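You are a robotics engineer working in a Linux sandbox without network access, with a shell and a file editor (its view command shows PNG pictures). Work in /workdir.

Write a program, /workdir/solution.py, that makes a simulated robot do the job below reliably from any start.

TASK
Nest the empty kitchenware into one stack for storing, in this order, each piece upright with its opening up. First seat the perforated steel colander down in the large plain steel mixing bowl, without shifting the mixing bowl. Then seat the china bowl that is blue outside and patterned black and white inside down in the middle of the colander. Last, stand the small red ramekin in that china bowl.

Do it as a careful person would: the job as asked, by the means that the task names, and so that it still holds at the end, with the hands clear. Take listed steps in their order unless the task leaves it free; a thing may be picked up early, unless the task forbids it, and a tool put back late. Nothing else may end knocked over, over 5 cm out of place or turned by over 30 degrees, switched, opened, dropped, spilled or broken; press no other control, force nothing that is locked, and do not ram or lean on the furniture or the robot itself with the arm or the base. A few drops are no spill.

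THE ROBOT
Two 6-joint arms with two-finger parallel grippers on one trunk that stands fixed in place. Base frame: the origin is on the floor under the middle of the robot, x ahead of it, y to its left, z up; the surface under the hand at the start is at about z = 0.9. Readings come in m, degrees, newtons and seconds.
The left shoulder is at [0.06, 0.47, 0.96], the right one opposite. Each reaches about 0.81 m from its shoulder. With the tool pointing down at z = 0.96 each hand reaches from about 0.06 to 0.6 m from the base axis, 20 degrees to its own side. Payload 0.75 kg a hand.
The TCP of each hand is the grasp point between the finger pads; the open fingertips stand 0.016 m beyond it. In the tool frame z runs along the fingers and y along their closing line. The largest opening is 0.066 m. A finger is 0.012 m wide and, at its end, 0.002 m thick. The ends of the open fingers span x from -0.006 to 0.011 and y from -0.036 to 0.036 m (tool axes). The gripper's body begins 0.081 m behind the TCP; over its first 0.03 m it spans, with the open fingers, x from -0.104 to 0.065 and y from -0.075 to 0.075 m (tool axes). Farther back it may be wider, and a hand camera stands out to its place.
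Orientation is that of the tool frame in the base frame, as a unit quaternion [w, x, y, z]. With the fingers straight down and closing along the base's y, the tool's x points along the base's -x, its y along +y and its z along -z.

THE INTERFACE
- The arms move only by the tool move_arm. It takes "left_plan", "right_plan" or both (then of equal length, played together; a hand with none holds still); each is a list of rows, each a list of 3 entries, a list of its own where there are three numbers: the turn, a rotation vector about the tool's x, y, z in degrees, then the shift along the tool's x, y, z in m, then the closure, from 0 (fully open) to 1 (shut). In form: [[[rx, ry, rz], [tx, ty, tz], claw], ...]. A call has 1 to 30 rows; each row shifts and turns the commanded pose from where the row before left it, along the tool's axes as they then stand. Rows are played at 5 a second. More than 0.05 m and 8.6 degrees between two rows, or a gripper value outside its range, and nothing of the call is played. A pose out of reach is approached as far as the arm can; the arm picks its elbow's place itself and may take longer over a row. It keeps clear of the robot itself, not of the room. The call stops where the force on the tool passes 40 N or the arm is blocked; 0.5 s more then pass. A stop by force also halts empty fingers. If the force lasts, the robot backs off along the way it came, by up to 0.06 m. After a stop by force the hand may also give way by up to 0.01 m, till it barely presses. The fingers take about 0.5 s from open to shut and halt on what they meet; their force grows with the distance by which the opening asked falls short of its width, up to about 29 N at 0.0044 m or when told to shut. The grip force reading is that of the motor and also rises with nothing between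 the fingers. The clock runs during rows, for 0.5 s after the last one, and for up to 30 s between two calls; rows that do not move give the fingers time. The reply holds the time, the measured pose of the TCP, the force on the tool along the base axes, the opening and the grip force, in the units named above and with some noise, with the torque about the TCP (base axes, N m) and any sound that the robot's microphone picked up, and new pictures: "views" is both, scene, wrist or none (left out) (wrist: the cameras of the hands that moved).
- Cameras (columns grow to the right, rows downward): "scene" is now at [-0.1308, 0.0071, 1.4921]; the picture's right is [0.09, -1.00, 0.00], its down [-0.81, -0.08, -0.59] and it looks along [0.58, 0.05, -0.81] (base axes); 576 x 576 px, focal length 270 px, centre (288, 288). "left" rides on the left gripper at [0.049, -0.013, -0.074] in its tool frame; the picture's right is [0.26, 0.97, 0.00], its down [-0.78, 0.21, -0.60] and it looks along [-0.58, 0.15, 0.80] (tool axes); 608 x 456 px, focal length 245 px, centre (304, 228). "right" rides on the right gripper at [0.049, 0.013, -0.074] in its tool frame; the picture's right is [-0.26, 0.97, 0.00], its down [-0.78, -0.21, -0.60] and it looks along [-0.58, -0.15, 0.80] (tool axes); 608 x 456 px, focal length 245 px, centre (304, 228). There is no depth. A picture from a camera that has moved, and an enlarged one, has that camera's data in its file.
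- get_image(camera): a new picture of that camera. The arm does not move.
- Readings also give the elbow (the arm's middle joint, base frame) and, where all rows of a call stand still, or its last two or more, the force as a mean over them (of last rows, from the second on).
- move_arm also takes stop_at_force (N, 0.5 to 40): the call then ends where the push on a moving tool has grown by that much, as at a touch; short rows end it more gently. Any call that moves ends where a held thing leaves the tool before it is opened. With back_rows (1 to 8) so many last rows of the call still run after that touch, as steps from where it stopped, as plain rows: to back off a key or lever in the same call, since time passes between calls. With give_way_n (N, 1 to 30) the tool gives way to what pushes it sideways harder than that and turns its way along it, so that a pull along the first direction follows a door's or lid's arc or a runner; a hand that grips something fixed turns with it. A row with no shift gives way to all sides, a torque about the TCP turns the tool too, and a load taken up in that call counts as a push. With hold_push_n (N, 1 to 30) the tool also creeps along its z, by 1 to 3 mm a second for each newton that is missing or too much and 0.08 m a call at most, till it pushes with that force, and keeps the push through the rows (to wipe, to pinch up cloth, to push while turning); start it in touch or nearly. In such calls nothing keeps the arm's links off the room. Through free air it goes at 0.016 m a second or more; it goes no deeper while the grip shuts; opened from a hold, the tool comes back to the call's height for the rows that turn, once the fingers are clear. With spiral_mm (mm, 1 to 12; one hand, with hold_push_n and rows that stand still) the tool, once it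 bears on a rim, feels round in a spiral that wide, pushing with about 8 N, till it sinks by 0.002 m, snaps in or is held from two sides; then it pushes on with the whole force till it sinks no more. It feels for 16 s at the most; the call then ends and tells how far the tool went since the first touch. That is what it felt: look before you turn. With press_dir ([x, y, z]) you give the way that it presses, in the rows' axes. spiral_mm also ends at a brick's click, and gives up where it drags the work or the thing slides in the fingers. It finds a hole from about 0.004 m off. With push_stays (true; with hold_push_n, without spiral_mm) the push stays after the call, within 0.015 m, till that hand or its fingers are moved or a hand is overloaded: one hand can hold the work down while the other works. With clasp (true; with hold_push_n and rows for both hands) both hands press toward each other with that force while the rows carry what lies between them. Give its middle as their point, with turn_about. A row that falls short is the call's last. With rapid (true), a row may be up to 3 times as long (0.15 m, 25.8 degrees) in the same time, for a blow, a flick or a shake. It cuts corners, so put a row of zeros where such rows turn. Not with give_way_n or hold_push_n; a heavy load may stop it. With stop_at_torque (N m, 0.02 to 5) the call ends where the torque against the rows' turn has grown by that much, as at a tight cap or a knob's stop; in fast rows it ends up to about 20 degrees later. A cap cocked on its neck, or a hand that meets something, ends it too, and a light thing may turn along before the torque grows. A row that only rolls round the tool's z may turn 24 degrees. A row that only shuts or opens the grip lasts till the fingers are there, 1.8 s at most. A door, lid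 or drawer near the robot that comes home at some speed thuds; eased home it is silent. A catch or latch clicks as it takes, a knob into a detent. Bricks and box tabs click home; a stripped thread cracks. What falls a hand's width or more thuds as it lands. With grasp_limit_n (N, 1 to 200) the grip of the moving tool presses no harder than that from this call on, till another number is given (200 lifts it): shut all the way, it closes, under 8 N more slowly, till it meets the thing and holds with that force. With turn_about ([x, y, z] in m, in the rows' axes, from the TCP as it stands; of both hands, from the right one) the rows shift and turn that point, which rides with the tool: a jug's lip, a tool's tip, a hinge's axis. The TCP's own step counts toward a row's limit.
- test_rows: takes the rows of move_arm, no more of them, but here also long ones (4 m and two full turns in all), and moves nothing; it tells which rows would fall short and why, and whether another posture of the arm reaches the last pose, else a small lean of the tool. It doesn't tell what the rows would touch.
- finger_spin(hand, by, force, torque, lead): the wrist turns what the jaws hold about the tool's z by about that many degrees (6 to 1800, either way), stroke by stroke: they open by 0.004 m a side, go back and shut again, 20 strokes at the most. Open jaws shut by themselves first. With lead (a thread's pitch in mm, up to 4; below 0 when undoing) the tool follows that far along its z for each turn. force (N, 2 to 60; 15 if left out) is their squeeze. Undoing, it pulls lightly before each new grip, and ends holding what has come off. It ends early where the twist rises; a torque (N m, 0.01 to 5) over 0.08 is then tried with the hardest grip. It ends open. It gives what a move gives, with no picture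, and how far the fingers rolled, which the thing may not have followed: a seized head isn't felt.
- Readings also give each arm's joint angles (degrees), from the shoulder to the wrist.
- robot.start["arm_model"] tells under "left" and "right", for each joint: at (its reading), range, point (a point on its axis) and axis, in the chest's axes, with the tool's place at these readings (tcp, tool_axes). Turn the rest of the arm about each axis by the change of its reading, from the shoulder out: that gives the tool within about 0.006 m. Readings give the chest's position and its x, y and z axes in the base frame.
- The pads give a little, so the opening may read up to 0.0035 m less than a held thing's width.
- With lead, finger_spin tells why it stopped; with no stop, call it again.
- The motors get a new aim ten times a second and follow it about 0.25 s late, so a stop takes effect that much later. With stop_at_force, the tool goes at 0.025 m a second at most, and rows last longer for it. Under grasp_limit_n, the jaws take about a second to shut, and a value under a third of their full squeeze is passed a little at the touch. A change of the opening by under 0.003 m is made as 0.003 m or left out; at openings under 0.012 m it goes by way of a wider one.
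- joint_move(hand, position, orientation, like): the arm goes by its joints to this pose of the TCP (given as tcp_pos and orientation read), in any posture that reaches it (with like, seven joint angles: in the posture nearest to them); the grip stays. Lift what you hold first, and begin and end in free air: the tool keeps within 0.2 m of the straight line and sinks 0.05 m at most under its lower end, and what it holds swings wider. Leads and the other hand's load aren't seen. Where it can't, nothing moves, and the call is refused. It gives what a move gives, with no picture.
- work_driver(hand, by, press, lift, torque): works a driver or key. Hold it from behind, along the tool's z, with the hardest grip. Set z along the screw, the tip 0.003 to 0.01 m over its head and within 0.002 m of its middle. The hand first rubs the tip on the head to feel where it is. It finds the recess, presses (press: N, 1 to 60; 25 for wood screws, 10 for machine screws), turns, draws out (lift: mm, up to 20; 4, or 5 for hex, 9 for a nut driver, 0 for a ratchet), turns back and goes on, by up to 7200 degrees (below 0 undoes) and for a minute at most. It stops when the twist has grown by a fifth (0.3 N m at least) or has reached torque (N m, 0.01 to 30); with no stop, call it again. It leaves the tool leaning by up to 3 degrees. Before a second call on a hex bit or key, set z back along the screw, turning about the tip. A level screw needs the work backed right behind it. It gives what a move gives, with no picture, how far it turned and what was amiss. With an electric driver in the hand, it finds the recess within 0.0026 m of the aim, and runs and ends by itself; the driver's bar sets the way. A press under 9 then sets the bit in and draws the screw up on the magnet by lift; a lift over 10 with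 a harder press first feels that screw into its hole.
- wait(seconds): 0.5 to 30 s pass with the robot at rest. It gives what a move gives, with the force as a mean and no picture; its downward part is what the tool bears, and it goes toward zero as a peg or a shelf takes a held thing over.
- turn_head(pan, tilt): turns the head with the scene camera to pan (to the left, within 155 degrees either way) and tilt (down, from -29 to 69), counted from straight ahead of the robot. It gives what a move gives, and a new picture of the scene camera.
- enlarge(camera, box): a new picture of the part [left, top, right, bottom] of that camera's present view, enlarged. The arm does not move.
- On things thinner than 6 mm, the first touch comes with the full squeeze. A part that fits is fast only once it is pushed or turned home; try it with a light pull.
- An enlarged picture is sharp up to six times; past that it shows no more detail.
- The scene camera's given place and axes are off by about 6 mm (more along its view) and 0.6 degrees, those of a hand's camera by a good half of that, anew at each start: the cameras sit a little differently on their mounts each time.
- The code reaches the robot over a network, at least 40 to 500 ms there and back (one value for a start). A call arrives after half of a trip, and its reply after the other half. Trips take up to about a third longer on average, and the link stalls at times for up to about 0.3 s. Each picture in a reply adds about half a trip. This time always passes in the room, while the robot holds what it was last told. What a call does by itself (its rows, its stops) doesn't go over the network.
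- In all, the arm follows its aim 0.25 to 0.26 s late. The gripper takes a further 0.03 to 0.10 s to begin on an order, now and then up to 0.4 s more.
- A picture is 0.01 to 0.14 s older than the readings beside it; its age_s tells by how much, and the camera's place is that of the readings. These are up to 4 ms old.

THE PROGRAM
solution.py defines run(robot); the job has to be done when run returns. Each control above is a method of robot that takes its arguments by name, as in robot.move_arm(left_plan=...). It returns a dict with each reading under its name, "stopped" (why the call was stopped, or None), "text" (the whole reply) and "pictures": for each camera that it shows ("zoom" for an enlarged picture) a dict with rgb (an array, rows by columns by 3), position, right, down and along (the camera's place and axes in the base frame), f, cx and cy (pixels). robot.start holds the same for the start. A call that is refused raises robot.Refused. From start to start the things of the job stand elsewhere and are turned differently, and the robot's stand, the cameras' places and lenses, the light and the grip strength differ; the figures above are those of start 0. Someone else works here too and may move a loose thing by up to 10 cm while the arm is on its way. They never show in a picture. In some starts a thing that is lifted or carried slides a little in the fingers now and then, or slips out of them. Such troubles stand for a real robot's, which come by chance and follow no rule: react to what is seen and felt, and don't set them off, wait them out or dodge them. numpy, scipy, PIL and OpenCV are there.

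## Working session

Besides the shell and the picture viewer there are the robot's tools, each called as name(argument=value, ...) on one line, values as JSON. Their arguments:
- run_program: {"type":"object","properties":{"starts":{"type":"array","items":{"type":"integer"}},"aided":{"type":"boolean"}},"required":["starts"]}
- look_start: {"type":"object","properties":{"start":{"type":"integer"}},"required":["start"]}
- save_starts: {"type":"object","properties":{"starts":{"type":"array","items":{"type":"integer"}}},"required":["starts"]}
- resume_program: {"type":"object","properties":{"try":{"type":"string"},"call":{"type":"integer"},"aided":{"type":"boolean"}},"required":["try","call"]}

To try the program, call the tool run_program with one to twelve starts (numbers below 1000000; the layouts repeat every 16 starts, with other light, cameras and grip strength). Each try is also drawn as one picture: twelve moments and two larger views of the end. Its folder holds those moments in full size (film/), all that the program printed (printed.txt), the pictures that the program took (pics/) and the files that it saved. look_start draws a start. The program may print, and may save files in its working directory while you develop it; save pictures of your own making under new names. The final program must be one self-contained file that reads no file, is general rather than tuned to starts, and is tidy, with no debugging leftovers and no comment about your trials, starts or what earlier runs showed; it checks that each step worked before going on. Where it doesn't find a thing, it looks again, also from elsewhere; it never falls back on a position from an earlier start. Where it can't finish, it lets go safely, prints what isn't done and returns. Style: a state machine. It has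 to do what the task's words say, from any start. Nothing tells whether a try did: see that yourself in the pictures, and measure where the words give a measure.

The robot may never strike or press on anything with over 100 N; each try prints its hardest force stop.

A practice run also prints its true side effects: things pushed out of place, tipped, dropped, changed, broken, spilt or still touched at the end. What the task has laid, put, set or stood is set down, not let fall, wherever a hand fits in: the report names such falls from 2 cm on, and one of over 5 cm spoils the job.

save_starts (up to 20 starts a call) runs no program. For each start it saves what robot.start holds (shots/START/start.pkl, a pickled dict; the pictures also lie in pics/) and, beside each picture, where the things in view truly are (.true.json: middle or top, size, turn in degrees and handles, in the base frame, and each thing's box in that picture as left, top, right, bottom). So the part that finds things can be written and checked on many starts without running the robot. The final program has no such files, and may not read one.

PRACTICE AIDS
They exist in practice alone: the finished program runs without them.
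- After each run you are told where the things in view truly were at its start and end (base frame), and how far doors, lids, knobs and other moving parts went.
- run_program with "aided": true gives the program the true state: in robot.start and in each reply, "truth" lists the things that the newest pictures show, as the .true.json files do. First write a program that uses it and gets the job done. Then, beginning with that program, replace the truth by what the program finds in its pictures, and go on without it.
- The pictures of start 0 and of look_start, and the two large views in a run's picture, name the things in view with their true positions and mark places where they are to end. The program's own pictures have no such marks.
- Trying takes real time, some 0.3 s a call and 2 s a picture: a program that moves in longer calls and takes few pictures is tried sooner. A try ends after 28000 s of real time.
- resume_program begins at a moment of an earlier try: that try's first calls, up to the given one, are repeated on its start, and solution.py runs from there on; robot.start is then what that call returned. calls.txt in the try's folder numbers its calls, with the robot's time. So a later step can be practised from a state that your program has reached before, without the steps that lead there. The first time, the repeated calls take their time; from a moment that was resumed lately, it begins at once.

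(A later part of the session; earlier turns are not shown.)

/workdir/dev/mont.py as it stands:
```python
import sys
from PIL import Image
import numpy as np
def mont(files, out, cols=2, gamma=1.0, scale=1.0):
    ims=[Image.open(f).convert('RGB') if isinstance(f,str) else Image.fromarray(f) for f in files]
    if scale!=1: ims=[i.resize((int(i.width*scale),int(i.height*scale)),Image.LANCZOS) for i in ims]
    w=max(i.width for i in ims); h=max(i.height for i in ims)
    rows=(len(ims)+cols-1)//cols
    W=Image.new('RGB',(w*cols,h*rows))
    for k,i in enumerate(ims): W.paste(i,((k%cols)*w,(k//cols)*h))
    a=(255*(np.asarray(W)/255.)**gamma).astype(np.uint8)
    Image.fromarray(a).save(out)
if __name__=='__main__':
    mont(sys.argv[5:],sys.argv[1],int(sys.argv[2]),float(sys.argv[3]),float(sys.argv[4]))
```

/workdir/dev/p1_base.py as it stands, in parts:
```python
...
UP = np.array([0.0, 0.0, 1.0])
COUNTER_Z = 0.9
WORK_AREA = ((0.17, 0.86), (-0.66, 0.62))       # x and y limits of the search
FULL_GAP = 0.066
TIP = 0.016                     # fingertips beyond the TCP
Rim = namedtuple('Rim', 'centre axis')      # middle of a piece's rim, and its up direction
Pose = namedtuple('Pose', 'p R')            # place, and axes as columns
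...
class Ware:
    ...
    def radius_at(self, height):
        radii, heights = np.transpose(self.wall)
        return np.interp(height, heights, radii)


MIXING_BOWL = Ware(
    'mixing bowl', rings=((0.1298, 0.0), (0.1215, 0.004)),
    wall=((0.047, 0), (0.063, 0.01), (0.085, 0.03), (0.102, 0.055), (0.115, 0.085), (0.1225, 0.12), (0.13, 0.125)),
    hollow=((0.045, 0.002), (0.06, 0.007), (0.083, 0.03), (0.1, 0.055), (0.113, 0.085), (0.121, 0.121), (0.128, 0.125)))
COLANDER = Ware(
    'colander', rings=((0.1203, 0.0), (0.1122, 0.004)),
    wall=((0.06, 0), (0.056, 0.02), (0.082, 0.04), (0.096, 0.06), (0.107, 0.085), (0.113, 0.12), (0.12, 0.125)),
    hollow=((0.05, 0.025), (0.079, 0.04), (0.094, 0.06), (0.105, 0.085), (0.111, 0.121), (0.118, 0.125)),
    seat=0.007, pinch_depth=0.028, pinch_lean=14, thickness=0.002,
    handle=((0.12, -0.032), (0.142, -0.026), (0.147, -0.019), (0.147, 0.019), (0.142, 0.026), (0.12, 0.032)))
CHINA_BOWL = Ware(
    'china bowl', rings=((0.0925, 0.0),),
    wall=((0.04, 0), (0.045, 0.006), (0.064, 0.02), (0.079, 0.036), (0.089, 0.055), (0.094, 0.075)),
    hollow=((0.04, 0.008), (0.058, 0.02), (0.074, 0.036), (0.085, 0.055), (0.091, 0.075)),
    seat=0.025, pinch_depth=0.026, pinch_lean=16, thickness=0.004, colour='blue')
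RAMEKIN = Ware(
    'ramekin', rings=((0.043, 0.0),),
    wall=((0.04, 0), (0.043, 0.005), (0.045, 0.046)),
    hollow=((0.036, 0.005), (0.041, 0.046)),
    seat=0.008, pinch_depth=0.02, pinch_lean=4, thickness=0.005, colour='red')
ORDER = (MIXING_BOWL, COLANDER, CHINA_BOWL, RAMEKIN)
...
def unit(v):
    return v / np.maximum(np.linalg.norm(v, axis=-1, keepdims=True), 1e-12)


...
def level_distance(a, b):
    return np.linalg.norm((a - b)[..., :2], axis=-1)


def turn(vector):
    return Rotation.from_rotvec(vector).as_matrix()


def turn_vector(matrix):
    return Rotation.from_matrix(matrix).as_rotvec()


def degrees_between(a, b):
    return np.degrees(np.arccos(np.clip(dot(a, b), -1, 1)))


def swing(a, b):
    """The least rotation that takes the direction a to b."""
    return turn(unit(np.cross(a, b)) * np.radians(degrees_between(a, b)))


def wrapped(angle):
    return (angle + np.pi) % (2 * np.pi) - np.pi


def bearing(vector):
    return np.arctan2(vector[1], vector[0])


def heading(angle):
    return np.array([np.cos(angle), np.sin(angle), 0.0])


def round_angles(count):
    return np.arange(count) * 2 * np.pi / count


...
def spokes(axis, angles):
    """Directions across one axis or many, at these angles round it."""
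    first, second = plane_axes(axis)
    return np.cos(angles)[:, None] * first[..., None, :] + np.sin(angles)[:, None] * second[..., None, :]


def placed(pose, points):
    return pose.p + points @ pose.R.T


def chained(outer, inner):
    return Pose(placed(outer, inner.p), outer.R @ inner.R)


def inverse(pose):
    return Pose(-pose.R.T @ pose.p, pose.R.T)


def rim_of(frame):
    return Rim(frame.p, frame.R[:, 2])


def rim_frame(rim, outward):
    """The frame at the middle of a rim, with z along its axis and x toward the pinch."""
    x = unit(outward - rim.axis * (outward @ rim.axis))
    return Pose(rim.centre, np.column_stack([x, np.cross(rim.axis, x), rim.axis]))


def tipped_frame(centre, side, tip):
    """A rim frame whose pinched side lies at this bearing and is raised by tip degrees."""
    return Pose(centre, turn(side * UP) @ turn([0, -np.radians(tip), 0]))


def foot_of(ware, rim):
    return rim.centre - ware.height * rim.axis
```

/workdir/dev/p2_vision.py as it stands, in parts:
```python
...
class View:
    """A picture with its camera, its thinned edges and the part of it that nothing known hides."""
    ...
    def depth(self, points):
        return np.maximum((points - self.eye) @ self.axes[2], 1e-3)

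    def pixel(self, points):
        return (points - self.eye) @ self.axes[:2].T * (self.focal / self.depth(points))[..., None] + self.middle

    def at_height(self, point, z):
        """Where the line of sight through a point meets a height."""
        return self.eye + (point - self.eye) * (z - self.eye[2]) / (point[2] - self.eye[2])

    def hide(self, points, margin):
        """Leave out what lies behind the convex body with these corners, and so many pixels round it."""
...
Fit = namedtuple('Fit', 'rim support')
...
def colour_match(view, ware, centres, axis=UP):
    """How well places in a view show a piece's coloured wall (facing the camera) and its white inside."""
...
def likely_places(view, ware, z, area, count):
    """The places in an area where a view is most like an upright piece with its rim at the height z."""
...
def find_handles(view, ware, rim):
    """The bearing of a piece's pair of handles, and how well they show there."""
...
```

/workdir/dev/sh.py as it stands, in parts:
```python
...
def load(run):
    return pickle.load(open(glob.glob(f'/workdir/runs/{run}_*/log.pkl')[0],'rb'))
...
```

```bash
cd /workdir/dev; cat > p3_arm.py <<'EOF'


# ---------------------------------------------------------------- the arms

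def box(xs, ys, zs):
    return np.array(list(product(xs, ys, zs)), float)


def finger(side, gap):
    """Corners of one wedge-shaped finger in the tool frame."""
    corners = np.concatenate([box((-0.004, 0.009), (0, 0.002), (TIP,)),
                              box((-0.028, 0.028), (0.005, 0.026), (-0.052,)),
                              box((-0.02, 0.02), (0.007, 0.026), (-0.08,))])
    return (corners + [0, gap / 2, 0]) * [1, side, 1]


GRIPPER_BODY = (box((-0.021, 0.021), (-0.077, 0.077), (-0.079, -0.107)),        # rail
                box((0.02, 0.064), (-0.025, 0.025), (-0.074, -0.1)),            # hand camera
                box((-0.124, -0.04), (-0.025, 0.025), (-0.096, -0.145)),        # bracket opposite it
                box((-0.04, 0.04), (-0.035, 0.035), (-0.107, -0.22)))           # wrist


def hand_points(gap):
    """Points all over the gripper, in the tool frame."""
    parts = (finger(1, gap), finger(-1, gap)) + GRIPPER_BODY
    points = np.concatenate([np.linspace(a, b, 9) for part in parts for a, b in combinations(part, 2)])
    return np.unique(points.round(4), axis=0)


class Halted(Exception):
    """A move ended early."""


class Arm:
    """One arm: what it reaches, what it last read, and moves through poses of the TCP."""

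    def __init__(self, robot, hand):
        self.robot, self.hand = robot, hand
        self.sign = 1 if hand == 'left' else -1
        model = robot.start['arm_model'][hand]
        shoulder, elbow, wrist = (np.array(model['point'][joint]) for joint in (1, 3, 5))
        self.shoulder = robot.start['chest position'] + shoulder @ np.array(robot.start['chest axes'])
        self.span = np.linalg.norm(elbow - shoulder) + np.linalg.norm(wrist - elbow) - 0.011
        self.hand_length = np.linalg.norm(model['tcp'] - wrist)
        self.rest = Pose(self.shoulder + [0.24, 0, 0.2], np.diag([-1.0, 1.0, -1.0]))
        self.read(robot.start)
        self.aim = self.pose            # the commanded pose
        self.opening = FULL_GAP         # the commanded gap
        self.lead = np.zeros(3)         # by how much the command is put beyond a goal, as the arm is soft

    def read(self, reply):
        w, x, y, z = reply[self.hand + '_orientation']
        self.pose = Pose(np.array(reply[self.hand + '_tcp_pos']), Rotation.from_quat([x, y, z, w]).as_matrix())
        self.elbow = np.array(reply[self.hand + '_elbow'])
        self.gap = reply[self.hand + '_finger_gap']

    def wrist(self, pose):
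        return pose.p - self.hand_length * pose.R[:, 2]

    def overreach(self, pose):
        """By how much a pose is too far away; below zero if it is within reach."""
        return np.linalg.norm(self.wrist(pose) - self.shoulder) - self.span

    def crowds_shoulder(self, pose):
        rail = placed(pose, GRIPPER_BODY[0])
        return level_distance(rail, self.shoulder).min() < 0.11 and rail[:, 2].min() < self.shoulder[2] + 0.15

    def drawn_in(self, pose):
        """The pose, brought toward the shoulder at its height until it is within reach."""
        inward = heading(bearing(self.shoulder - pose.p))
        for _ in range(60):
            if self.overreach(pose) <= 0:
                break
            pose = Pose(pose.p + 0.004 * inward, pose.R)
        return pose

    def hide_in(self, view):
        """Leave this arm out of a view of the scene camera."""
        joints = np.concatenate([joint + box(*[(-0.035, 0.035)] * 3) for joint in (self.wrist(self.pose), self.elbow)])
        parts = [placed(self.pose, part) for part in (finger(1, self.gap), finger(-1, self.gap)) + GRIPPER_BODY]
        for part in parts + [joints]:
            if view.depth(part).min() > 0.05:
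                view.hide(part, 0.005 * view.focal / view.depth(self.pose.p))

    def look(self):
        """A view of the hand camera, without the fingers."""
        view = View(self.robot.get_image(camera=self.hand)['pictures'][self.hand])
        for side in (1, -1):
            view.hide(placed(self.pose, finger(side, self.gap)), 4)
        return view

    def row(self, goal):
        step = chained(inverse(self.aim), goal)
        self.aim = goal
        return [np.degrees(turn_vector(step.R)).tolist(), step.p.tolist(), 1 - self.opening / FULL_GAP]

    def move(self, goals, step=0.03, opening=None, pause=0):
        """Go through poses at up to step m a row, easing in and out, then stand for pause rows."""
        path = [self.aim] + [Pose(goal.p + self.lead, goal.R) for goal in goals]
        turns = [turn_vector(a.R.T @ b.R) for a, b in zip(path, path[1:])]
        marks = np.cumsum([0] + [max(np.linalg.norm(b.p - a.p) / step,
                                     np.degrees(np.linalg.norm(spin)) / min(7.0, 300 * step), 1e-6)
                                 for a, b, spin in zip(path, path[1:], turns)])
        speeds = np.ones(int(np.ceil(marks[-1])) + 1)
        speeds[[0, -1]] = 0.5
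        if opening is not None:
            self.opening = opening
        rows = []
        for mark in np.cumsum(speeds) / speeds.sum() * marks[-1] if goals else ():
            leg = min(np.searchsorted(marks, mark), len(goals)) - 1
            part = (mark - marks[leg]) / (marks[leg + 1] - marks[leg])
            a, b = path[leg], path[leg + 1]
            rows.append(self.row(Pose(a.p + part * (b.p - a.p), a.R @ turn(part * turns[leg]))))
        rows += [self.row(self.aim) for _ in range(pause)]
        for first in range(0, len(rows), 30):
            reply = self.robot.move_arm(**{self.hand + '_plan': rows[first:first + 30]})
            self.read(reply)
            if reply['stopped']:
                self.aim, self.lead = self.pose, np.zeros(3)
                raise Halted(reply['stopped'])

    def travel(self, goals, step=0.03, opening=None):
        """A long move, after which the arm's lag is learnt anew."""
        self.lead = np.zeros(3)
        self.move(goals, step, opening, pause=1)

    def learn_lag(self):
        self.lead = np.clip(self.aim.p - self.pose.p, -0.015, 0.015)

    def arrive(self, goals, step, within=0.002):
        """Go through poses and make up once for what the soft joints leave of the last one."""
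        self.move(goals, step, pause=1)
        miss = goals[-1].p - self.pose.p
        if np.linalg.norm(miss) > within:
            self.lead = self.lead + np.clip(miss, -0.005, 0.005)
            self.move(goals[-1:], step, pause=1)

    def park(self):
        if np.linalg.norm(self.aim.p - self.rest.p) > 0.01:
            self.travel([self.rest], 0.04)


def backed(pose, distance):
    """The pose drawn back along the fingers."""
    return Pose(pose.p - distance * pose.R[:, 2], pose.R)
EOF
cat > p4_plan.py <<'EOF'


# ---------------------------------------------------------------- planning

APPROACH_GAP = 0.046
RELEASE_GAP = 0.014
HOVER = 0.045                   # fingertips over the rim for the look before a pinch

Standing = namedtuple('Standing', 'ware rim')
Pinch = namedtuple('Pinch', 'arm outward grip cost')      # grip: the tool's pose in the rim frame
Seating = namedtuple('Seating', 'frame side tip cost')


def ware_points(ware):
    """Points all over the outside of a piece, in its rim frame."""
    heights = np.unique(np.r_[np.arange(0, ware.height, 0.005), np.array(ware.wall)[:, 1]])
    rings = ware.radius_at(heights)[:, None, None] * spokes(UP, round_angles(24))
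    return (rings + (heights - ware.height)[:, None, None] * UP).reshape(-1, 3)


def headroom(points, things, margin):
    """How far points could sink before one comes within margin (sideways) of these pieces or the counter."""
    room = points[:, 2].min() - COUNTER_Z
    for ware, rim in things:
        height = (points - rim.centre) @ rim.axis + ware.height
        distance = np.linalg.norm(np.cross(points - rim.centre, rim.axis), axis=-1)
        over = distance < ware.extent + margin
        if over.any():
            room = min(room, np.min(height[over] - np.interp(distance[over] + margin, *np.transpose(ware.hollow))))
    return room


def nominal_grip(arm, ware, lean_in=0.0, lean_along=0.0):
    """The tool in the rim frame when it pinches the wall, leaning so many more degrees inward and along the rim."""
    half = ware.pinch_depth / 2
    on_wall = np.array([ware.radius_at(ware.height - half) - ware.thickness / 2, 0, -half])
    upright = np.column_stack([[0, arm.sign, 0], [arm.sign, 0, 0], -UP])
    axes = turn([0, np.radians(ware.pinch_lean + lean_in), 0]) @ turn([np.radians(lean_along), 0, 0]) @ upright
    return Pose(on_wall + (half - TIP) * axes[:, 2], axes)


def plan_pinch(arm, ware, rim, handles, others):
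    """The most natural pinch on a piece that this arm reaches clear of the handles and the other pieces."""
    home = bearing(arm.shoulder - rim.centre)
    points = hand_points(APPROACH_GAP)
    choices = sorted(product(range(-75, 76, 5), range(0, 61, 3)), key=lambda c: abs(c[0]) + 2 * c[1])
    for off, lean in choices:
        side = home + np.radians(off)
        if handles is not None and abs(wrapped(2 * (side - handles))) / 2 < np.radians(36):
            continue
        grip = nominal_grip(arm, ware, lean * np.cos(side - home), lean * np.sin(side - home))
        pose = chained(rim_frame(rim, heading(side)), grip)
        way_in = [pose, backed(pose, 0.035), backed(pose, 0.07)]
        if max(map(arm.overreach, way_in)) > -0.004 or arm.crowds_shoulder(pose):
            continue
        if min(headroom(placed(step, points), others, 0.006) for step in way_in) > 0.005:
            return Pinch(arm, heading(side), grip, abs(off) + 2 * lean)
    return None


def plan_seating(arm, ware, grip, reach_grip, stack):
    """The lowest, most central pose for a held piece at which the fingers can still open inside the stack.

    grip is the true pose of the tool in the rim frame, reach_grip the one by the arm's readings.
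    """
    taker = stack[-1]
    seat = foot_of(*taker) + ware.seat * taker.rim.axis
    body, hand = ware_points(ware), placed(grip, hand_points(RELEASE_GAP))
    lean = -grip.R[:2, 2]
    side = bearing(arm.shoulder - seat) - np.clip(np.arctan2(lean[1], abs(lean[0]) + 0.2), -1.0, 1.0)
    best = None
    for tip, off in product(range(-30, 11), np.arange(-0.008, 0.0081, 0.002)):
        frame = tipped_frame(seat + off * heading(side), side, tip)
        frame = Pose(frame.p + ware.height * frame.R[:, 2], frame.R)
        touch = -headroom(placed(frame, body), stack, 0.001)
        rise = max(touch, 0.004 - headroom(placed(frame, hand), stack, 0.002))
        frame = Pose(frame.p + rise * UP, frame.R)
        cost = (rise + (rise - touch) + 0.7 * abs(off) + 0.0002 * abs(tip)
                + 20 * max(0, arm.overreach(chained(frame, reach_grip))))
        if best is None or cost < best.cost:
            best = Seating(frame, side, tip, cost)
    return best


def carried_frame(arm, grip, centre, side, tip):
    """A rim frame at this place, with its far side raised as much more as the arm needs to reach it."""
    frame = tipped_frame(centre, side, tip)
    across = heading(bearing(arm.shoulder - centre) + np.pi / 2)
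    for _ in range(45):
        if arm.overreach(chained(frame, grip)) <= 0:
            break
        frame = Pose(centre, turn(np.radians(1.0) * across) @ frame.R)
    return frame


def carry_height(ware, stack):
    """The height for the rim of a carried piece, at which its foot passes over the stack even when tipped."""
    return max(rim.centre[2] for _, rim in stack) + ware.height + 0.03


def swing_over(arm, grip, start, centre, side):
    """Poses that carry a piece from the rim frame start to a place, on an arc round the shoulder."""
    a, b = start.p - arm.shoulder, centre - arm.shoulder
    first_side = bearing(start.R[:, 0])
    poses = []
    for part in np.linspace(0, 1, 9)[1:]:
        angle = bearing(a) + part * wrapped(bearing(b) - bearing(a))
        distance = np.hypot(*a[:2]) + part * (np.hypot(*b[:2]) - np.hypot(*a[:2]))
        place = arm.shoulder + distance * heading(angle) + (a[2] + part * (b[2] - a[2])) * UP
        frame = carried_frame(arm, grip, place, first_side + part * wrapped(side - first_side), 0.0)
        poses.append(chained(frame, grip))
    return poses
EOF
cat > p5_job.py <<'EOF'


# ---------------------------------------------------------------- the scene camera

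HEAD_POSES = ((0, 48), (-25, 48), (25, 48))
STEEL_SUPPORT, CHINA_SUPPORT = 0.33, 0.5


def convincing(ware, fit):
    return fit.support > (CHINA_SUPPORT if ware.colour else STEEL_SUPPORT)


Sighting = namedtuple('Sighting', 'rim handles score')


class Head:
    """The scene camera, levelled on the rims that stand on the counter."""

    def __init__(self, robot, arms):
        self.robot, self.arms = robot, arms
        self.askew = np.eye(3)
        self.scale = {ware: 1.0 for ware in ORDER}      # true distance over the one that a rim's size tells
        self.whole = None

    def view(self, picture):
        view = View(picture, self.askew)
        for arm in self.arms:
            arm.hide_in(view)
        return view

    def face(self, pan, tilt):
        self.whole = self.view(self.robot.turn_head(pan=pan, tilt=tilt)['pictures']['scene'])
        return self.whole

    def zoom(self, point, radius):
        rows, columns = self.whole.free.shape
        pixels = self.whole.pixel(point + radius * spokes(UP, round_angles(16)))
        low, high = pixels.min(0), pixels.max(0)
        half = np.clip((high - low).max() / 2, 48, min(rows, columns) / 2)
        middle = np.clip((low + high) / 2, half, [columns - half, rows - half])
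        corners = [int(round(value)) for value in np.r_[middle - half, middle + half]]
        return self.view(self.robot.enlarge(camera='scene', box=corners)['pictures']['zoom'])

    def fit(self, view, ware, guess, shift, tilt):
        scale = self.scale[ware]
        fit = fit_rim(view, ware, Rim(view.eye + (guess.centre - view.eye) / scale, guess.axis), shift, tilt)
        return Fit(Rim(view.eye + (fit.rim.centre - view.eye) * scale, fit.rim.axis), fit.support)

    def measure(self, ware, guess, shift, tilt):
        return self.fit(self.zoom(guess.centre, ware.extent + 0.01 + 2 * shift), ware, guess, shift, tilt)

    def examine(self, ware, place):
        """What a close look at a place shows of this piece standing on the counter, or None."""
        view = self.zoom(place, ware.extent + 0.035)
        fit = fit_rim(view, ware, Rim(place, UP), 0.016, 2.0)
        size = (view.eye[2] - COUNTER_Z - ware.height) / (view.eye[2] - fit.rim.centre[2])
        if not convincing(ware, fit) or abs(size - 1) > 0.06 or degrees_between(fit.rim.axis, UP) > 7:
            return None
        handles = None
        if ware.colour:
            if colour_match(view, ware, fit.rim.centre[None], fit.rim.axis)[0] < 0.2:
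                return None
        else:
            handles, strength = find_handles(view, COLANDER, fit.rim)
            if (strength > 0.2) != bool(ware.handle):
                return None
        return Sighting(fit.rim, handles if ware.handle else None, fit.support)

    def search(self, ware, known):
        """Look the counter over for a piece, apart from the places of the known ones."""
        for pan, tilt in HEAD_POSES:
            view = self.face(pan, tilt)
            for place in likely_places(view, ware, COUNTER_Z + ware.height, WORK_AREA, 5):
                if all(level_distance(place, rim.centre) > other.radius for other, rim in known):
                    sighting = self.examine(ware, place)
                    if sighting:
                        return sighting
        return None

    def level(self, rims):
        """Take the camera's tilt from rims that stand on the counter; gives them as seen after that."""
        righting = swing(unit(sum(rim.axis for rim in rims)), UP)
        axes, eye = self.whole.axes, self.whole.eye
        self.askew = axes @ righting.T @ np.linalg.inv(axes) @ self.askew
        self.whole.axes = axes @ righting.T
        return [Rim(eye + righting @ (rim.centre - eye), UP) for rim in rims]

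    def set_on_counter(self, ware, rim):
        """The rim at its known height; this also tells how its size in pictures misleads."""
        eye = self.whole.eye
        centre = self.whole.at_height(rim.centre, COUNTER_Z + ware.height)
        self.scale[ware] = np.linalg.norm(centre - eye) / np.linalg.norm(rim.centre - eye)
        return Rim(centre, UP)


# ---------------------------------------------------------------- the job

MAX_ATTEMPTS = 6


class Job:
    """The state machine. Each state is a method that returns the next state."""

    def __init__(self, robot):
        self.robot = robot
        self.arms = [Arm(robot, hand) for hand in ('left', 'right')]
        self.head = Head(robot, self.arms)
        self.stack = []             # what is nested so far, from the mixing bowl up
        self.loose = {}             # rims of the pieces on the counter
        self.handles = None
        self.attempts = 0
        self.arm = self.pinch = self.grip = self.read_grip = None
        self.problem = None

    @property
    def ware(self):
        return ORDER[len(self.stack)]

    def others(self):
        return self.stack + [Standing(*item) for item in self.loose.items() if item[0] is not self.ware]

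    def run(self):
        state = self.survey
        while state:
            try:
                state = state()
            except Halted as halt:
                state = self.setback(f'a move was stopped: {halt}')

    def setback(self, problem):
        print(f'{self.ware.name}: {problem}')
        self.problem = problem
        return self.give_up

    def survey(self):
        for arm in self.arms:
            arm.park()
        seen = []
        for ware in ORDER[:3]:
            sighting = self.head.search(ware, seen)
            if not sighting:
                return self.setback(f'the {ware.name} is not to be seen')
            seen.append(Standing(ware, sighting.rim))
        for (ware, _), rim in zip(seen, self.head.level([rim for _, rim in seen])):
            self.loose[ware] = self.head.set_on_counter(ware, rim)
        self.stack = [Standing(MIXING_BOWL, self.loose.pop(MIXING_BOWL))]
        return self.locate

    def locate(self):
        self.attempts += 1
        if self.attempts > MAX_ATTEMPTS:
            return self.give_up
        for arm in self.arms:
            arm.park()
        sighting = self.head.search(self.ware, self.stack)
        if not sighting:
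            return self.setback('it is not to be seen')
        self.loose[self.ware] = self.head.set_on_counter(self.ware, sighting.rim)
        self.handles = sighting.handles
        return self.approach

    def approach(self):
        ware, rim = self.ware, self.loose[self.ware]
        pinches = [plan_pinch(arm, ware, rim, self.handles, self.others()) for arm in self.arms]
        pinches = [pinch for pinch in pinches if pinch]
        if not pinches:
            return self.setback('no hand reaches it')
        self.pinch = min(pinches, key=lambda pinch: pinch.cost)
        self.arm = arm = self.pinch.arm
        hover = backed(self.pinch_pose(rim), ware.pinch_depth + HOVER)
        safe_z = max(other.centre[2] for _, other in self.stack) + 0.1
        entry = arm.drawn_in(backed(hover, max(0.03, (safe_z - hover.p[2]) / -hover.R[2, 2])))
        arm.travel([entry, hover], 0.03, APPROACH_GAP)
        return self.close_in

    def pinch_pose(self, rim):
        return chained(rim_frame(rim, self.pinch.outward), self.pinch.grip)

    def close_in(self):
        ware, arm = self.ware, self.arm
        expected = self.loose[ware]
        fit = fit_rim(arm.look(), ware, expected, 0.014, 3.5)
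        if not convincing(ware, fit) or np.linalg.norm(fit.rim.centre - expected.centre) > 0.04:
            print(f'{ware.name}: it is not where it was')
            arm.travel([arm.drawn_in(backed(arm.aim, 0.08))])
            return self.locate
        goal = self.pinch_pose(fit.rim)
        arm.learn_lag()
        arm.arrive([backed(goal, ware.pinch_depth + 0.015), goal], 0.012)
        self.held = fit.rim
        return self.grasp

    def grasp(self):
        arm = self.arm
        arm.move([], opening=0.0, pause=5)
        if arm.gap < 0.0007:
            return self.setback('the fingers met nothing')
        self.grip = nominal_grip(arm, self.ware)
        self.feel()
        self.read_grip = self.grip
        return self.lift

    def grip_on(self, rim):
        pose = self.arm.pose
        return chained(inverse(rim_frame(rim, pose.p - rim.centre)), pose)

    def held_frame(self, grip):
        return chained(self.arm.pose, inverse(grip))

    def feel(self):
        """Measure with the hand camera how the piece sits in the fingers."""
        fit = fit_rim(self.arm.look(), self.ware, rim_of(self.held_frame(self.grip)), 0.006, 5.0)
        if convincing(self.ware, fit):
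            self.grip = self.grip_on(fit.rim)
        return convincing(self.ware, fit)

    def watch(self, shift):
        """Measure with the scene camera where the held piece truly is."""
        fit = self.head.measure(self.ware, rim_of(self.held_frame(self.read_grip)), shift, 4.0)
        if convincing(self.ware, fit):
            self.read_grip = self.grip_on(fit.rim)
        return convincing(self.ware, fit)

    def lift(self):
        ware, arm = self.ware, self.arm
        start = self.held_frame(self.grip)
        side = bearing(start.R[:, 0])
        outward = start.p - arm.shoulder
        top = start.p - max(0, np.hypot(*outward[:2]) - 0.55) * heading(bearing(outward))
        top[2] = carry_height(ware, self.stack)
        frames = [carried_frame(arm, self.grip, start.p + 0.04 * UP, side, 0.0),
                  carried_frame(arm, self.grip, top, side, 0.0)]
        arm.travel([chained(frame, self.grip) for frame in frames], 0.014)
        self.feel()
        self.read_grip = self.grip
        if not self.watch(0.014):
            return self.setback('it is not in the hand')
        return self.carry

    def carry(self):
        arm = self.arm
        seating = plan_seating(arm, self.ware, self.grip, self.read_grip, self.stack)
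        over = self.stack[-1].rim.centre.copy()
        over[2] = carry_height(self.ware, self.stack)
        arm.travel(swing_over(arm, self.read_grip, self.held_frame(self.read_grip), over, seating.side), 0.022)
        return self.lower

    def lower(self):
        ware, arm = self.ware, self.arm
        self.feel()
        for height in (0.065, 0.025, 0.0):
            if not self.watch(0.01):
                return self.setback('it is not in the hand')
            seating = plan_seating(arm, ware, self.grip, self.read_grip, self.stack)
            frame = carried_frame(arm, self.read_grip, seating.frame.p + height * UP, seating.side, seating.tip)
            goal = chained(frame, self.read_grip)
            if height < 0.06:
                arm.learn_lag()
            if height:
                arm.move([goal], 0.012, pause=1)
            else:
                arm.arrive([goal], 0.006)
        return self.release

    def release(self):
        arm = self.arm
        arm.move([], opening=RELEASE_GAP, pause=5)
        start = arm.pose
        arm.travel([backed(start, 0.045)], 0.008)
        clear = backed(start, 0.045)
        arm.travel([arm.drawn_in(Pose(clear.p + (1.12 - clear.p[2]) * UP, clear.R))], 0.02)
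        return self.inspect

    def inspect(self):
        ware, taker = self.ware, self.stack[-1]
        self.arm.park()
        seat = Rim(foot_of(*taker) + (ware.seat + ware.height) * taker.rim.axis, taker.rim.axis)
        fit = self.head.measure(ware, seat, 0.008, 4.0)
        self.loose.pop(ware)
        self.stack.append(Standing(ware, fit.rim))
        self.attempts = 0
        return self.locate if len(self.stack) < len(ORDER) else None

    def give_up(self):
        print('Not done:', ', '.join(ware.name for ware in ORDER[max(1, len(self.stack)):]))
        return None


def run(robot):
    Job(robot).run()
EOF
cat > dev_tail.py <<'EOF'


# ======== development wrapper (not part of the final program) ========
import pickle as _pk, time as _time, traceback as _tb, sys as _sys
np.set_printoptions(precision=1, suppress=True, linewidth=200)
_NAMES = {'mixing bowl': 'steel mixing bowl', 'colander': 'colander', 'china bowl': 'serving bowl', 'ramekin': 'ramekin'}
_S = dict(truth={}, log=[], fits=[], clock=0, n=0, job=None, pic=None)

class _Spy:
    def __init__(s, robot):
        s._r = robot; s.start = robot.start; s.Refused = robot.Refused
        s._note('start', {}, robot.start)
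    def _note(s, name, kw, r):
        if r.get('pictures'):
            _S['pic'] = _S['n']
            _S['truth'] = {t['name']: t for t in r.get('truth') or []}
        _S['clock'] = r.get('clock', _S['clock'])
        d = {k: v for k, v in r.items() if k != 'pictures'}
        d.update(call=name, kw=kw, n=_S['n'], cams={c: {k: v for k, v in p.items() if k != 'rgb'} for c, p in (r.get('pictures') or {}).items()})
        _S['log'].append(d)
    def __getattr__(s, name):
        def f(**kw):
            r = getattr(s._r, name)(**kw)
            _S['n'] += 1
            s._note(name, kw, r)
            if name == 'move_arm':
                h = 'left' if 'left_plan' in kw else 'right'
                arm = [a for a in _S['job'].arms if a.hand == h][0]
                snd = [l for l in r['text'].split('\n') if 'sound' in l.lower() or 'thud' in l.lower()]
                print(f"   #{_S['n']} {h[0]} t={r['clock']} p={np.array(r[h+'_tcp_pos'])*1000} lag={(np.array(r[h+'_tcp_pos'])-arm.aim.p)*1000} F={np.linalg.norm(r[h+'_force']):.0f} gap={r[h+'_finger_gap']*1000:.1f}/{r[h+'_grasp_force']} over={arm.overreach(arm.aim)*1000:.0f}", r['stopped'] or '', *snd)
            return r
        return f

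def _true(ware):
    t = _S['truth'].get(_NAMES[ware.name])
    return t

_fit_rim = fit_rim
def fit_rim(view, ware, guess, shift, tilt, **kw):
    f = _fit_rim(view, ware, guess, shift, tilt, **kw)
    t = _true(ware)
    mid = f.rim.centre - ware.height / 2 * f.rim.axis
    err = f"err={(mid - t['centre']) * 1000} true={np.array(t['centre'])*1000} tilt {t['tilt']}" if t else f'at {mid*1000}'
    print(f"   #{_S['n']} fit {ware.name[:6]} {'hand' if view.rgb.shape[1] != view.rgb.shape[0] and view.focal < 250 else 'scene'} s={f.support:.2f} move={(f.rim.centre - guess.centre) * 1000} axis={np.degrees(f.rim.axis[:2])} {err}")
    _S['fits'].append(dict(n=_S['pic'], ware=ware.name, guess=tuple(guess), shift=shift, tilt=tilt, rim=tuple(f.rim), support=f.support, eye=view.eye, axes=view.axes, f=view.focal, middle=view.middle, free=np.packbits(view.free > .5), truth=t))
    return f

def _wrap(name, fmt):
    g = globals()[name]
    def w(*a, **k):
        r = g(*a, **k)
        s = fmt(r, *a)
        if s: print('     ', name, s)
        return r
    globals()[name] = w
def _g(g): return f"[r {g.p[0]*1000:.1f} tipdepth {-(g.p+TIP*g.R[:,2])[2]*1000:.1f} lean {np.degrees(np.arcsin(-g.R[:2,2]))}]"
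_wrap('find_handles', lambda r, *a: f'{np.degrees(r[0]):.0f} {r[1]:.2f}')
_wrap('colour_match', lambda r, *a: f'{r[0]:.2f}' if len(r) == 1 else '')
_wrap('plan_pinch', lambda r, *a: f'{r.arm.hand} {np.degrees(bearing(r.outward)):.0f} {_g(r.grip)} cost {r.cost}' if r else '')
_wrap('plan_seating', lambda r, arm, ware, grip, rg, stack: f'tip {r.tip} cost {r.cost*1000:.1f} foot {(foot_of(ware, rim_of(r.frame)) - foot_of(*stack[-1]) - ware.seat * stack[-1].rim.axis)*1000} grip {_g(grip)} read {_g(rg)}')

def _state(name):
    g = getattr(Job, name)
    def w(self, *a, **k):
        print(f'== {name} {ORDER[min(3, len(self.stack))].name} t={_S["clock"]}')
        return g(self, *a, **k)
    setattr(Job, name, w)
for _n in 'survey locate approach close_in grasp lift carry lower release inspect give_up recover retreat finish scout check_stack'.split():
    if hasattr(Job, _n): _state(_n)

def run(robot):
    spy = _Spy(robot)
    out = _sys.stdout
    with open('dev.txt', 'w') as fh:
        _sys.stdout = fh
        try:
            _S['job'] = Job(spy)
            _S['job'].run()
            spy.get_image(camera='scene')
            for w in ORDER:
                t = _true(w)
                if t: print('END', w.name, t['centre'], 'tilt', t['tilt'], t['foot_top_z'])
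        except Exception:
            print(_tb.format_exc()); print(_tb.format_exc()[-600:], file=out)
        finally:
            _sys.stdout = out
            _pk.dump(dict(log=_S['log'], fits=_S['fits']), open('log.pkl', 'wb'))
    print(''.join(l for l in open('dev.txt') if l[0] not in ' =')[-900:])
EOF
cat > mk.sh <<'EOF'
#!/bin/sh
cd /workdir/dev
cat p1_base.py p2_vision.py p3_arm.py p4_plan.py p5_job.py > core.py
if [ "$1" = final ]; then cp core.py ../solution.py; else cat core.py dev_tail.py > ../solution.py; fi
python3 -m py_compile ../solution.py
EOF
chmod +x mk.sh; ./mk.sh
cat > t8.py <<'EOF'
from tools import *
import time, types
from core import *
W={'colander':COLANDER,'steel mixing bowl':MIXING_BOWL,'serving bowl':CHINA_BOWL,'ramekin':RAMEKIN}
np.set_printoptions(precision=1)
for i in range(16):
    s=pickle.load(open(f'/workdir/shots/{i}/start.pkl','rb'))
    T={W[t['name']]:t for t in json.load(open(f'/workdir/shots/{i}/pics/000_scene.true.json'))['things'] if t['name'] in W}
    rob=types.SimpleNamespace(start=s); arms=[Arm(rob,h) for h in('left','right')]
    rim={w:Rim(np.array(T[w]['centre'])+[0,0,w.height/2],UP) for w in ORDER}
    stack=[Standing(MIXING_BOWL,rim[MIXING_BOWL])]; out=[]; t0=time.time()
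    for k in (1,2,3):
        w=ORDER[k]; others=stack+[Standing(o,rim[o]) for o in ORDER[k+1:]]
        ps=[p for p in (plan_pinch(a,w,rim[w],np.radians(T[w]['yaw']) if k==1 else None,others) for a in arms) if p]
        p=min(ps,key=lambda p:p.cost); g=nominal_grip(p.arm,w)
        st=plan_seating(p.arm,w,g,g,stack)
        seat=foot_of(*stack[-1])+w.seat*UP; d=foot_of(w,rim_of(st.frame))-seat
        over=stack[-1].rim.centre.copy(); over[2]=carry_height(w,stack)
        fr=carried_frame(p.arm,g,over,st.side,0.)
        out.append(f"{p.arm.hand[0]} off {np.degrees(wrapped(bearing(p.outward)-bearing(p.arm.shoulder-rim[w].centre))):3.0f} lean {degrees_between(p.grip.R[:,2],-UP):2.0f} tip {st.tip:3d} dr {d@heading(st.side)*1000:2.0f} dz {d[2]*1000:2.0f} top {degrees_between(fr.R[:,2],UP):2.0f} clr {(placed(fr,ware_points(w))[:,2].min()-1.032)*1000:2.0f}")
        stack.append(Standing(w,Rim(seat+w.height*UP,UP)))
    print(f'{i:2d}',' | '.join(out),round(time.time()-t0,1))
EOF
python3 t8.py
```

```text
 0 l off   0 lean 14 tip   3 dr  0 dz  4 top  0 clr 22 | r off   0 lean 16 tip   7 dr  0 dz  5 top  1 clr 29 | r off   0 lean  4 tip  -3 dr  0 dz  3 top 19 clr 19 0.6
 1 l off   0 lean 14 tip   3 dr  0 dz  4 top  5 clr 18 | r off -25 lean 16 tip   7 dr  0 dz  5 top  0 clr 29 | r off   0 lean  4 tip   0 dr  0 dz  1 top  0 clr 29 0.5
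 2 l off   0 lean 14 tip   3 dr  0 dz  4 top  0 clr 22 | r off   0 lean 16 tip   7 dr  0 dz  5 top  7 clr 25 | r off   0 lean 31 tip -10 dr  0 dz  7 top 26 clr 17 0.6
 3 l off   0 lean 14 tip   3 dr  0 dz  4 top 10 clr 14 | r off -15 lean 16 tip   7 dr  0 dz  5 top  0 clr 29 | r off   0 lean  4 tip   0 dr  0 dz  1 top  0 clr 29 0.5
 4 l off -15 lean 14 tip   3 dr  0 dz  4 top  0 clr 22 | r off   0 lean 16 tip   7 dr -0 dz  5 top  0 clr 29 | r off   0 lean 10 tip  -2 dr  0 dz  2 top 18 clr 19 0.8
 5 l off   0 lean 14 tip   3 dr  0 dz  4 top  0 clr 22 | r off   0 lean 16 tip   7 dr  0 dz  5 top  0 clr 29 | r off   0 lean  4 tip   0 dr  0 dz  1 top  9 clr 24 0.6
 6 l off   0 lean 14 tip   3 dr  0 dz  4 top 12 clr 13 | r off   0 lean 16 tip   7 dr  0 dz  5 top  0 clr 29 | r off   0 lean 13 tip   0 dr  0 dz  1 top  0 clr 29 0.4
 7 l off   0 lean 14 tip   1 dr -2 dz  8 top 17 clr 10 | r off   0 lean 16 tip   7 dr  0 dz  5 top  0 clr 29 | r off   0 lean  7 tip   0 dr  0 dz  1 top  0 clr 29 0.5
 8 l off   0 lean 14 tip   3 dr  0 dz  4 top  5 clr 18 | r off   0 lean 16 tip   7 dr  0 dz  5 top  0 clr 29 | r off   0 lean 10 tip   0 dr  0 dz  1 top  0 clr 29 0.5
 9 l off   0 lean 14 tip   3 dr  0 dz  4 top  0 clr 22 | r off -20 lean 16 tip   7 dr  0 dz  5 top  0 clr 29 | r off   0 lean 16 tip   0 dr  0 dz  1 top  9 clr 24 0.5
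10 l off   0 lean 14 tip   3 dr  0 dz  4 top  7 clr 16 | r off -25 lean 16 tip   7 dr  0 dz  5 top  0 clr 29 | r off   0 lean 13 tip   0 dr  0 dz  1 top  0 clr 29 0.5
11 l off   0 lean 14 tip   3 dr  0 dz  4 top  0 clr 22 | r off   0 lean 16 tip   7 dr  0 dz  5 top  0 clr 29 | r off   0 lean  4 tip   0 dr  0 dz  1 top 10 clr 23 0.5
12 l off   0 lean 14 tip   3 dr  0 dz  4 top  3 clr 20 | r off   0 lean 16 tip   7 dr  0 dz  5 top  0 clr 29 | r off   0 lean 19 tip  -1 dr  0 dz  1 top 17 clr 20 0.6
13 l off   0 lean 14 tip   3 dr  0 dz  4 top  0 clr 22 | r off   0 lean 16 tip   7 dr  0 dz  5 top  0 clr 29 | r off   0 lean  4 tip   0 dr  0 dz  1 top  9 clr 24 0.5
14 l off   0 lean 14 tip   3 dr  0 dz  4 top  9 clr 15 | r off   0 lean 16 tip   7 dr  0 dz  5 top  5 clr 26 | r off   0 lean 13 tip  -9 dr  0 dz  7 top 25 clr 17 0.6
15 l off   0 lean 14 tip   3 dr  0 dz  4 top  5 clr 18 | r off -30 lean 16 tip   7 dr  0 dz  5 top  0 clr 29 | r off   0 lean  4 tip   0 dr  0 dz  1 top  0 clr 29 0.5
```

run_program(starts=[0,2], aided=true)

```text
start 0: the program ran to its end; ended at 110 s after 81 calls; force stops 0; side effects: none; picture: runs/005_start0/film.png
truly, at the start (base frame, m): colander middle [0.41, 0.33, 0.962], turned -90.0 degrees; steel mixing bowl middle [0.4, 0.05, 0.962], turned -90.0 degrees; serving bowl middle [0.4, -0.253, 0.937], turned 10.0 degrees; ramekin middle [0.607, -0.244, 0.923], turned -14.0 degrees; pork rind middle [0.555, -0.425, 0.946], turned -72.0 degrees; pork rind middle [0.581, -0.426, 0.957], turned -104.0 degrees; hot plate knob middle [0.57, 0.537, 0.942], turned to -90.0 degrees (shut -90.0, open 90.0); pork rind middle [0.581, -0.435, 0.939], turned -68.0 degrees; pork rind middle [0.6, -0.479, 0.95], turned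 -49.0 degrees; pork rind middle [0.587, -0.467, 0.931], turned -36.0 degrees; pork rind middle [0.586, -0.38, 0.934], turned -150.0 degrees; pork rind middle [0.621, -0.443, 0.958], turned 22.0 degrees; pork rind middle [0.604, -0.391, 0.945], turned -147.0 degrees; pork rind middle [0.614, -0.458, 0.941], turned -25.0 degrees; pork rind middle [0.604, -0.414, 0.933], turned -166.0 degrees; pork rind middle [0.608, -0.367, 0.948], turned -142.0 degrees
truly, at the end (base frame, m): colander middle [0.395, 0.062, 0.974], turned -126.0 degrees; steel mixing bowl middle [0.395, 0.062, 0.962], turned -88.0 degrees; serving bowl middle [0.396, 0.067, 0.971], turned 30.0 degrees; ramekin middle [0.396, 0.068, 0.963], turned 8.0 degrees; pork rind middle [0.581, -0.426, 0.957], turned -104.0 degrees; hot plate knob middle [0.57, 0.537, 0.942], turned to -90.0 degrees (shut -90.0, open 90.0); pork rind middle [0.6, -0.479, 0.95], turned -49.0 degrees; pork rind middle [0.587, -0.467, 0.931], turned -36.0 degrees; pork rind middle [0.621, -0.443, 0.958], turned 22.0 degrees; pork rind middle [0.614, -0.458, 0.941], turned -25.0 degrees; pork rind middle [0.608, -0.367, 0.948], turned -142.0 degrees; pork rind middle [0.619, -0.43, 0.941], turned 174.0 degrees; large glass bowl middle [0.615, -0.425, 0.938], turned -90.0 degrees; pork rind middle [0.634, -0.478, 0.949], turned -23.0 degrees; pork rind middle [0.638, -0.404, 0.944], turned 141.0 degrees; pork rind middle [0.649, -0.448, 0.943], turned 63.0 degrees
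truly, parts that move: hot plate knob turns from -90 (shut) to 90 (open) degrees: -90 at the start, -90 to -90 on the way, -90 at the end; left table drawer slides from 0 (shut) to 340 (open) mm: 0 at the start, 0 to 0 on the way, 0 at the end; middle table drawer slides from 0 (shut) to 340 (open) mm: 0 at the start, 0 to 0 on the way, 0 at the end; right table drawer slides from 0 (shut) to 340 (open) mm: 0 at the start, 0 to 0 on the way, 0 at the end
END mixing bowl [0.395, 0.062, 0.962] tilt 0 [0.9, 1.025]
END colander [0.395, 0.062, 0.974] tilt 1 [0.91, 1.039]
END china bowl [0.396, 0.067, 0.971] tilt 1 [0.933, 1.01]
END ramekin [0.396, 0.068, 0.963] tilt 1 [0.939, 0.987]

start 2: the program ran to its end; ended at 110 s after 79 calls; force stops 0; side effects: none; picture: runs/005_start2/film.png
truly, at the start (base frame, m): colander middle [0.46, 0.33, 0.962], turned -90.0 degrees; steel mixing bowl middle [0.45, 0.05, 0.962], turned -90.0 degrees; serving bowl middle [0.371, -0.272, 0.937], turned -124.0 degrees; ramekin middle [0.709, -0.175, 0.923], turned -62.0 degrees; pork rind middle [0.605, -0.425, 0.946], turned -72.0 degrees; pork rind middle [0.631, -0.426, 0.957], turned -104.0 degrees; hot plate knob middle [0.62, 0.537, 0.942], turned to -90.0 degrees (shut -90.0, open 90.0); pork rind middle [0.631, -0.435, 0.939], turned -68.0 degrees; pork rind middle [0.65, -0.479, 0.95], turned -49.0 degrees; pork rind middle [0.636, -0.38, 0.934], turned -150.0 degrees; pork rind middle [0.654, -0.391, 0.945], turned -147.0 degrees; pork rind middle [0.671, -0.443, 0.958], turned 22.0 degrees; pork rind middle [0.664, -0.458, 0.941], turned -25.0 degrees; pork rind middle [0.654, -0.414, 0.933], turned -166.0 degrees; pork rind middle [0.658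, -0.367, 0.948], turned -142.0 degrees; pork rind middle [0.669, -0.43, 0.941], turned 174.0 degrees
truly, at the end (base frame, m): colander middle [0.447, 0.052, 0.974], turned -115.0 degrees; steel mixing bowl middle [0.448, 0.052, 0.962], turned -90.0 degrees; serving bowl middle [0.441, 0.051, 0.971], turned -97.0 degrees; ramekin middle [0.435, 0.044, 0.967], turned -12.0 degrees; pork rind middle [0.631, -0.426, 0.957], turned -104.0 degrees; hot plate knob middle [0.62, 0.537, 0.942], turned to -90.0 degrees (shut -90.0, open 90.0); pork rind middle [0.65, -0.479, 0.95], turned -49.0 degrees; pork rind middle [0.671, -0.443, 0.958], turned 22.0 degrees; pork rind middle [0.664, -0.458, 0.941], turned -25.0 degrees; large glass bowl middle [0.665, -0.425, 0.938], turned -90.0 degrees; pork rind middle [0.684, -0.478, 0.949], turned -23.0 degrees; pork rind middle [0.688, -0.404, 0.944], turned 141.0 degrees; right table drawer middle [0.499, -0.54, 0.765], slid to 0.0 (shut 0.0, open 0.34); pork rind middle [0.699, -0.448, 0.943], turned 63.0 degrees; pork rind middle [0.702, -0.398, 0.963], turned 115.0 degrees
truly, parts that move: hot plate knob turns from -90 (shut) to 90 (open) degrees: -90 at the start, -90 to -90 on the way, -90 at the end; left table drawer slides from 0 (shut) to 340 (open) mm: 0 at the start, 0 to 0 on the way, 0 at the end; middle table drawer slides from 0 (shut) to 340 (open) mm: 0 at the start, 0 to 0 on the way, 0 at the end; right table drawer slides from 0 (shut) to 340 (open) mm: 0 at the start, 0 to 0 on the way, 0 at the end
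END mixing bowl [0.448, 0.052, 0.962] tilt 0 [0.9, 1.025]
END colander [0.447, 0.052, 0.974] tilt 1 [0.909, 1.04]
END china bowl [0.441, 0.051, 0.971] tilt 1 [0.932, 1.011]
END ramekin [0.435, 0.044, 0.967] tilt 6 [0.938, 0.997]
```

```bash
cd /workdir; sed -n '1,/== close_in china/p' runs/005_start0/dev.txt | cut -c1-210 | sed 's/  */ /g'
```

```text
== survey mixing bowl t=0.0
 #2 fit mixing scene s=0.63 move=[-13.4 -1.5 15.7] axis=[ 0.1 -1.1] err=[-13.5 14.7 16.2] true=[400. 50. 962.] tilt 0
 find_handles 170 0.12
 #4 fit coland scene s=0.58 move=[-17.5 -14.8 14.1] axis=[-0.3 -1. ] err=[-7.2 16.2 14.6] true=[410. 330. 962.] tilt 0
 find_handles 90 0.68
 #6 fit china scene s=0.96 move=[-8. 2.4 7.3] axis=[-0.3 -1.2] err=[-7.8 16.2 7.8] true=[ 400. -253. 937.] tilt 0
 colour_match 0.94
== locate colander t=4.8
 #8 fit coland scene s=0.57 move=[-9.3 -8.9 6.5] axis=[-0.1 0.2] err=[-9.2 5.9 7. ] true=[410. 330. 962.] tilt 0
 find_handles 90 0.69
== approach colander t=6.4
 plan_pinch left 160 [r 110.9 tipdepth 27.6 lean [14. -0.]] cost 0
 #9 l t=10.6 p=[ 287.5 385. 1083. ] lag=[ 0. -0.5 -0.8] F=13 gap=46.0/0.2 over=-222 
== close_in colander t=10.6
 #10 fit coland hand s=0.61 move=[ 9.5 -9. -12.5] axis=[-2.8 -0.3] err=[ 10.6 2.1 -11.9] true=[410. 330. 962.] tilt 0
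 #11 l t=13.3 p=[ 315.2 370.5 1000.5] lag=[ 1. -0.6 4.2] F=9 gap=46.0/0.0 over=-281 
 #12 l t=14.4 p=[314.6 370.8 995.2] lag=[ 1.3 -0.3 3.8] F=7 gap=46.0/0.0 over=-285 
== grasp colander t=14.4
 #13 l t=16.2 p=[314.7 371.5 994.6] lag=[1.4 0.4 3.2] F=6 gap=3.0/28.7 over=-285 
 #14 fit coland hand s=0.28 move=[-0.5 -5.7 3.1] axis=[-2.3 -1.1] err=[ 7.9 1.7 -9.5] true=[412. 327. 963.] tilt 1
== lift colander t=16.2
 #15 l t=20.0 p=[ 310.8 371.6 1165.4] lag=[-3. 0.2 -2.5] F=20 gap=3.2/29.1 over=-135 
 #16 fit coland hand s=0.30 move=[ 2.6 -1.3 -3.1] axis=[ 0.8 -2.1] err=[ 10.8 5.5 -15.2] true=[ 406. 329. 1126.] tilt 4
 #17 fit coland scene s=0.78 move=[1.3 8.8 9.2] axis=[ 3.5 -0.1] err=[-0.8 8.8 1.6] true=[ 406. 329. 1126.] tilt 4
== carry colander t=20.0
 plan_seating tip 3 cost 4.7 foot [0. 0. 4.1] grip [r 110.9 tipdepth 27.6 lean [14. -0.]] read [r 108.2 tipdepth 42.0 lean [16.8 0.1]]
 #18 l t=23.6 p=[ 329. 141.3 1146.8] lag=[-2. 1.4 -6.5] F=23 gap=3.2/28.9 over=-62 
== lower colander t=23.6
 #19 fit coland hand s=0.28 move=[-2.2 -3.3 2. ] axis=[-1.1 -1.8] err=[ 7.1 -2.8 -8.9] true=[ 384. 52. 1110.] tilt 2
 #20 fit coland scene s=0.73 move=[-4.1 -1.4 -1.8] axis=[ 0.2 -1.8] err=[2.4 4.9 1.4] true=[ 384. 52. 1110.] tilt 2
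 plan_seating tip 3 cost 4.7 foot [0. 0. 4.1] grip [r 110.9 tipdepth 27.6 lean [14. -0.]] read [r 106.7 tipdepth 40.7 lean [17. 0.7]]
 #21 l t=26.4 p=[ 334.7 134.5 1080.7] lag=[-0.7 -0.1 -0.4] F=6 gap=3.2/29.2 over=-97 
 #22 fit coland scene s=0.68 move=[ 2.9 -1.8 -4.1] axis=[ 1.6 -3.5] err=[ 5.9 4.1 -2.4] true=[ 391. 48. 1041.] tilt 4
 plan_seating tip 3 cost 4.7 foot [0. 0. 4.1] grip [r 110.9 tipdepth 27.6 lean [14. -0.]] read [r 110.1 tipdepth 37.0 lean [17.2 0.1]]
 #23 l t=28.3 p=[ 333.6 136.1 1040.8] lag=[-0.4 -1.1 -4.5] F=8 gap=3.2/28.8 over=-121 
 #24 fit coland scene s=0.66 move=[-0.2 -0.8 -1.7] axis=[ 2. -4.4] err=[ 5.5 4.2 -3.7] true=[ 389. 49. 1000.] tilt 5
 plan_seating tip 3 cost 4.7 foot [0. 0. 4.1] grip [r 110.9 tipdepth 27.6 lean [14. -0.]] read [r 110.6 tipdepth 36.0 lean [17.5 -0.2]]
 #25 l t=30.3 p=[ 335.8 137.9 1018.8] lag=[ 2.4 -0.7 -6.7] F=15 gap=3.0/29.2 over=-135 
 #26 l t=31.5 p=[ 335. 138.2 1017.9] lag=[ 4.4 0.1 -9.8] F=17 gap=3.0/29.6 over=-135 
== release colander t=31.5
 #27 l t=34.1 p=[ 335. 138. 1017.9] lag=[ 4.4 -0.1 -9.8] F=2 gap=13.7/0.0 over=-135 
 #28 l t=36.0 p=[ 328.1 145.1 1043.4] lag=[ 0.2 -0.6 -18.3] F=9 gap=14.1/0.0 over=-117 
 #29 l t=37.6 p=[ 328. 145.7 1116.3] lag=[ 0.1 0. -3.7] F=17 gap=14.1/0.1 over=-79 
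== inspect colander t=37.6
 #30 l t=40.3 p=[ 305.9 467.1 1155. ] lag=[ 5.9 -3. -4.9] F=7 gap=14.1/0.1 over=-128 
 #31 fit coland scene s=0.76 move=[-8.5 6.5 10.1] axis=[ 3.2 -1.6] err=[-13.5 4.8 12.2] true=[394. 59. 974.] tilt 3
== locate china bowl t=40.3
 #33 fit china scene s=0.97 move=[-9.5 2.5 10.4] axis=[-0.2 -0.1] err=[-9.4 5.6 10.9] true=[ 400. -253. 937.] tilt 0
 colour_match 0.94
== approach china bowl t=41.6
 plan_pinch right -147 [r 89.6 tipdepth 25.5 lean [16. -0.]] cost 0
 #34 r t=45.8 p=[ 308.8 -312.1 1036.7] lag=[-0. -0.9 3.6] F=7 gap=46.0/0.1 over=-237 
== close_in china bowl t=45.8
```

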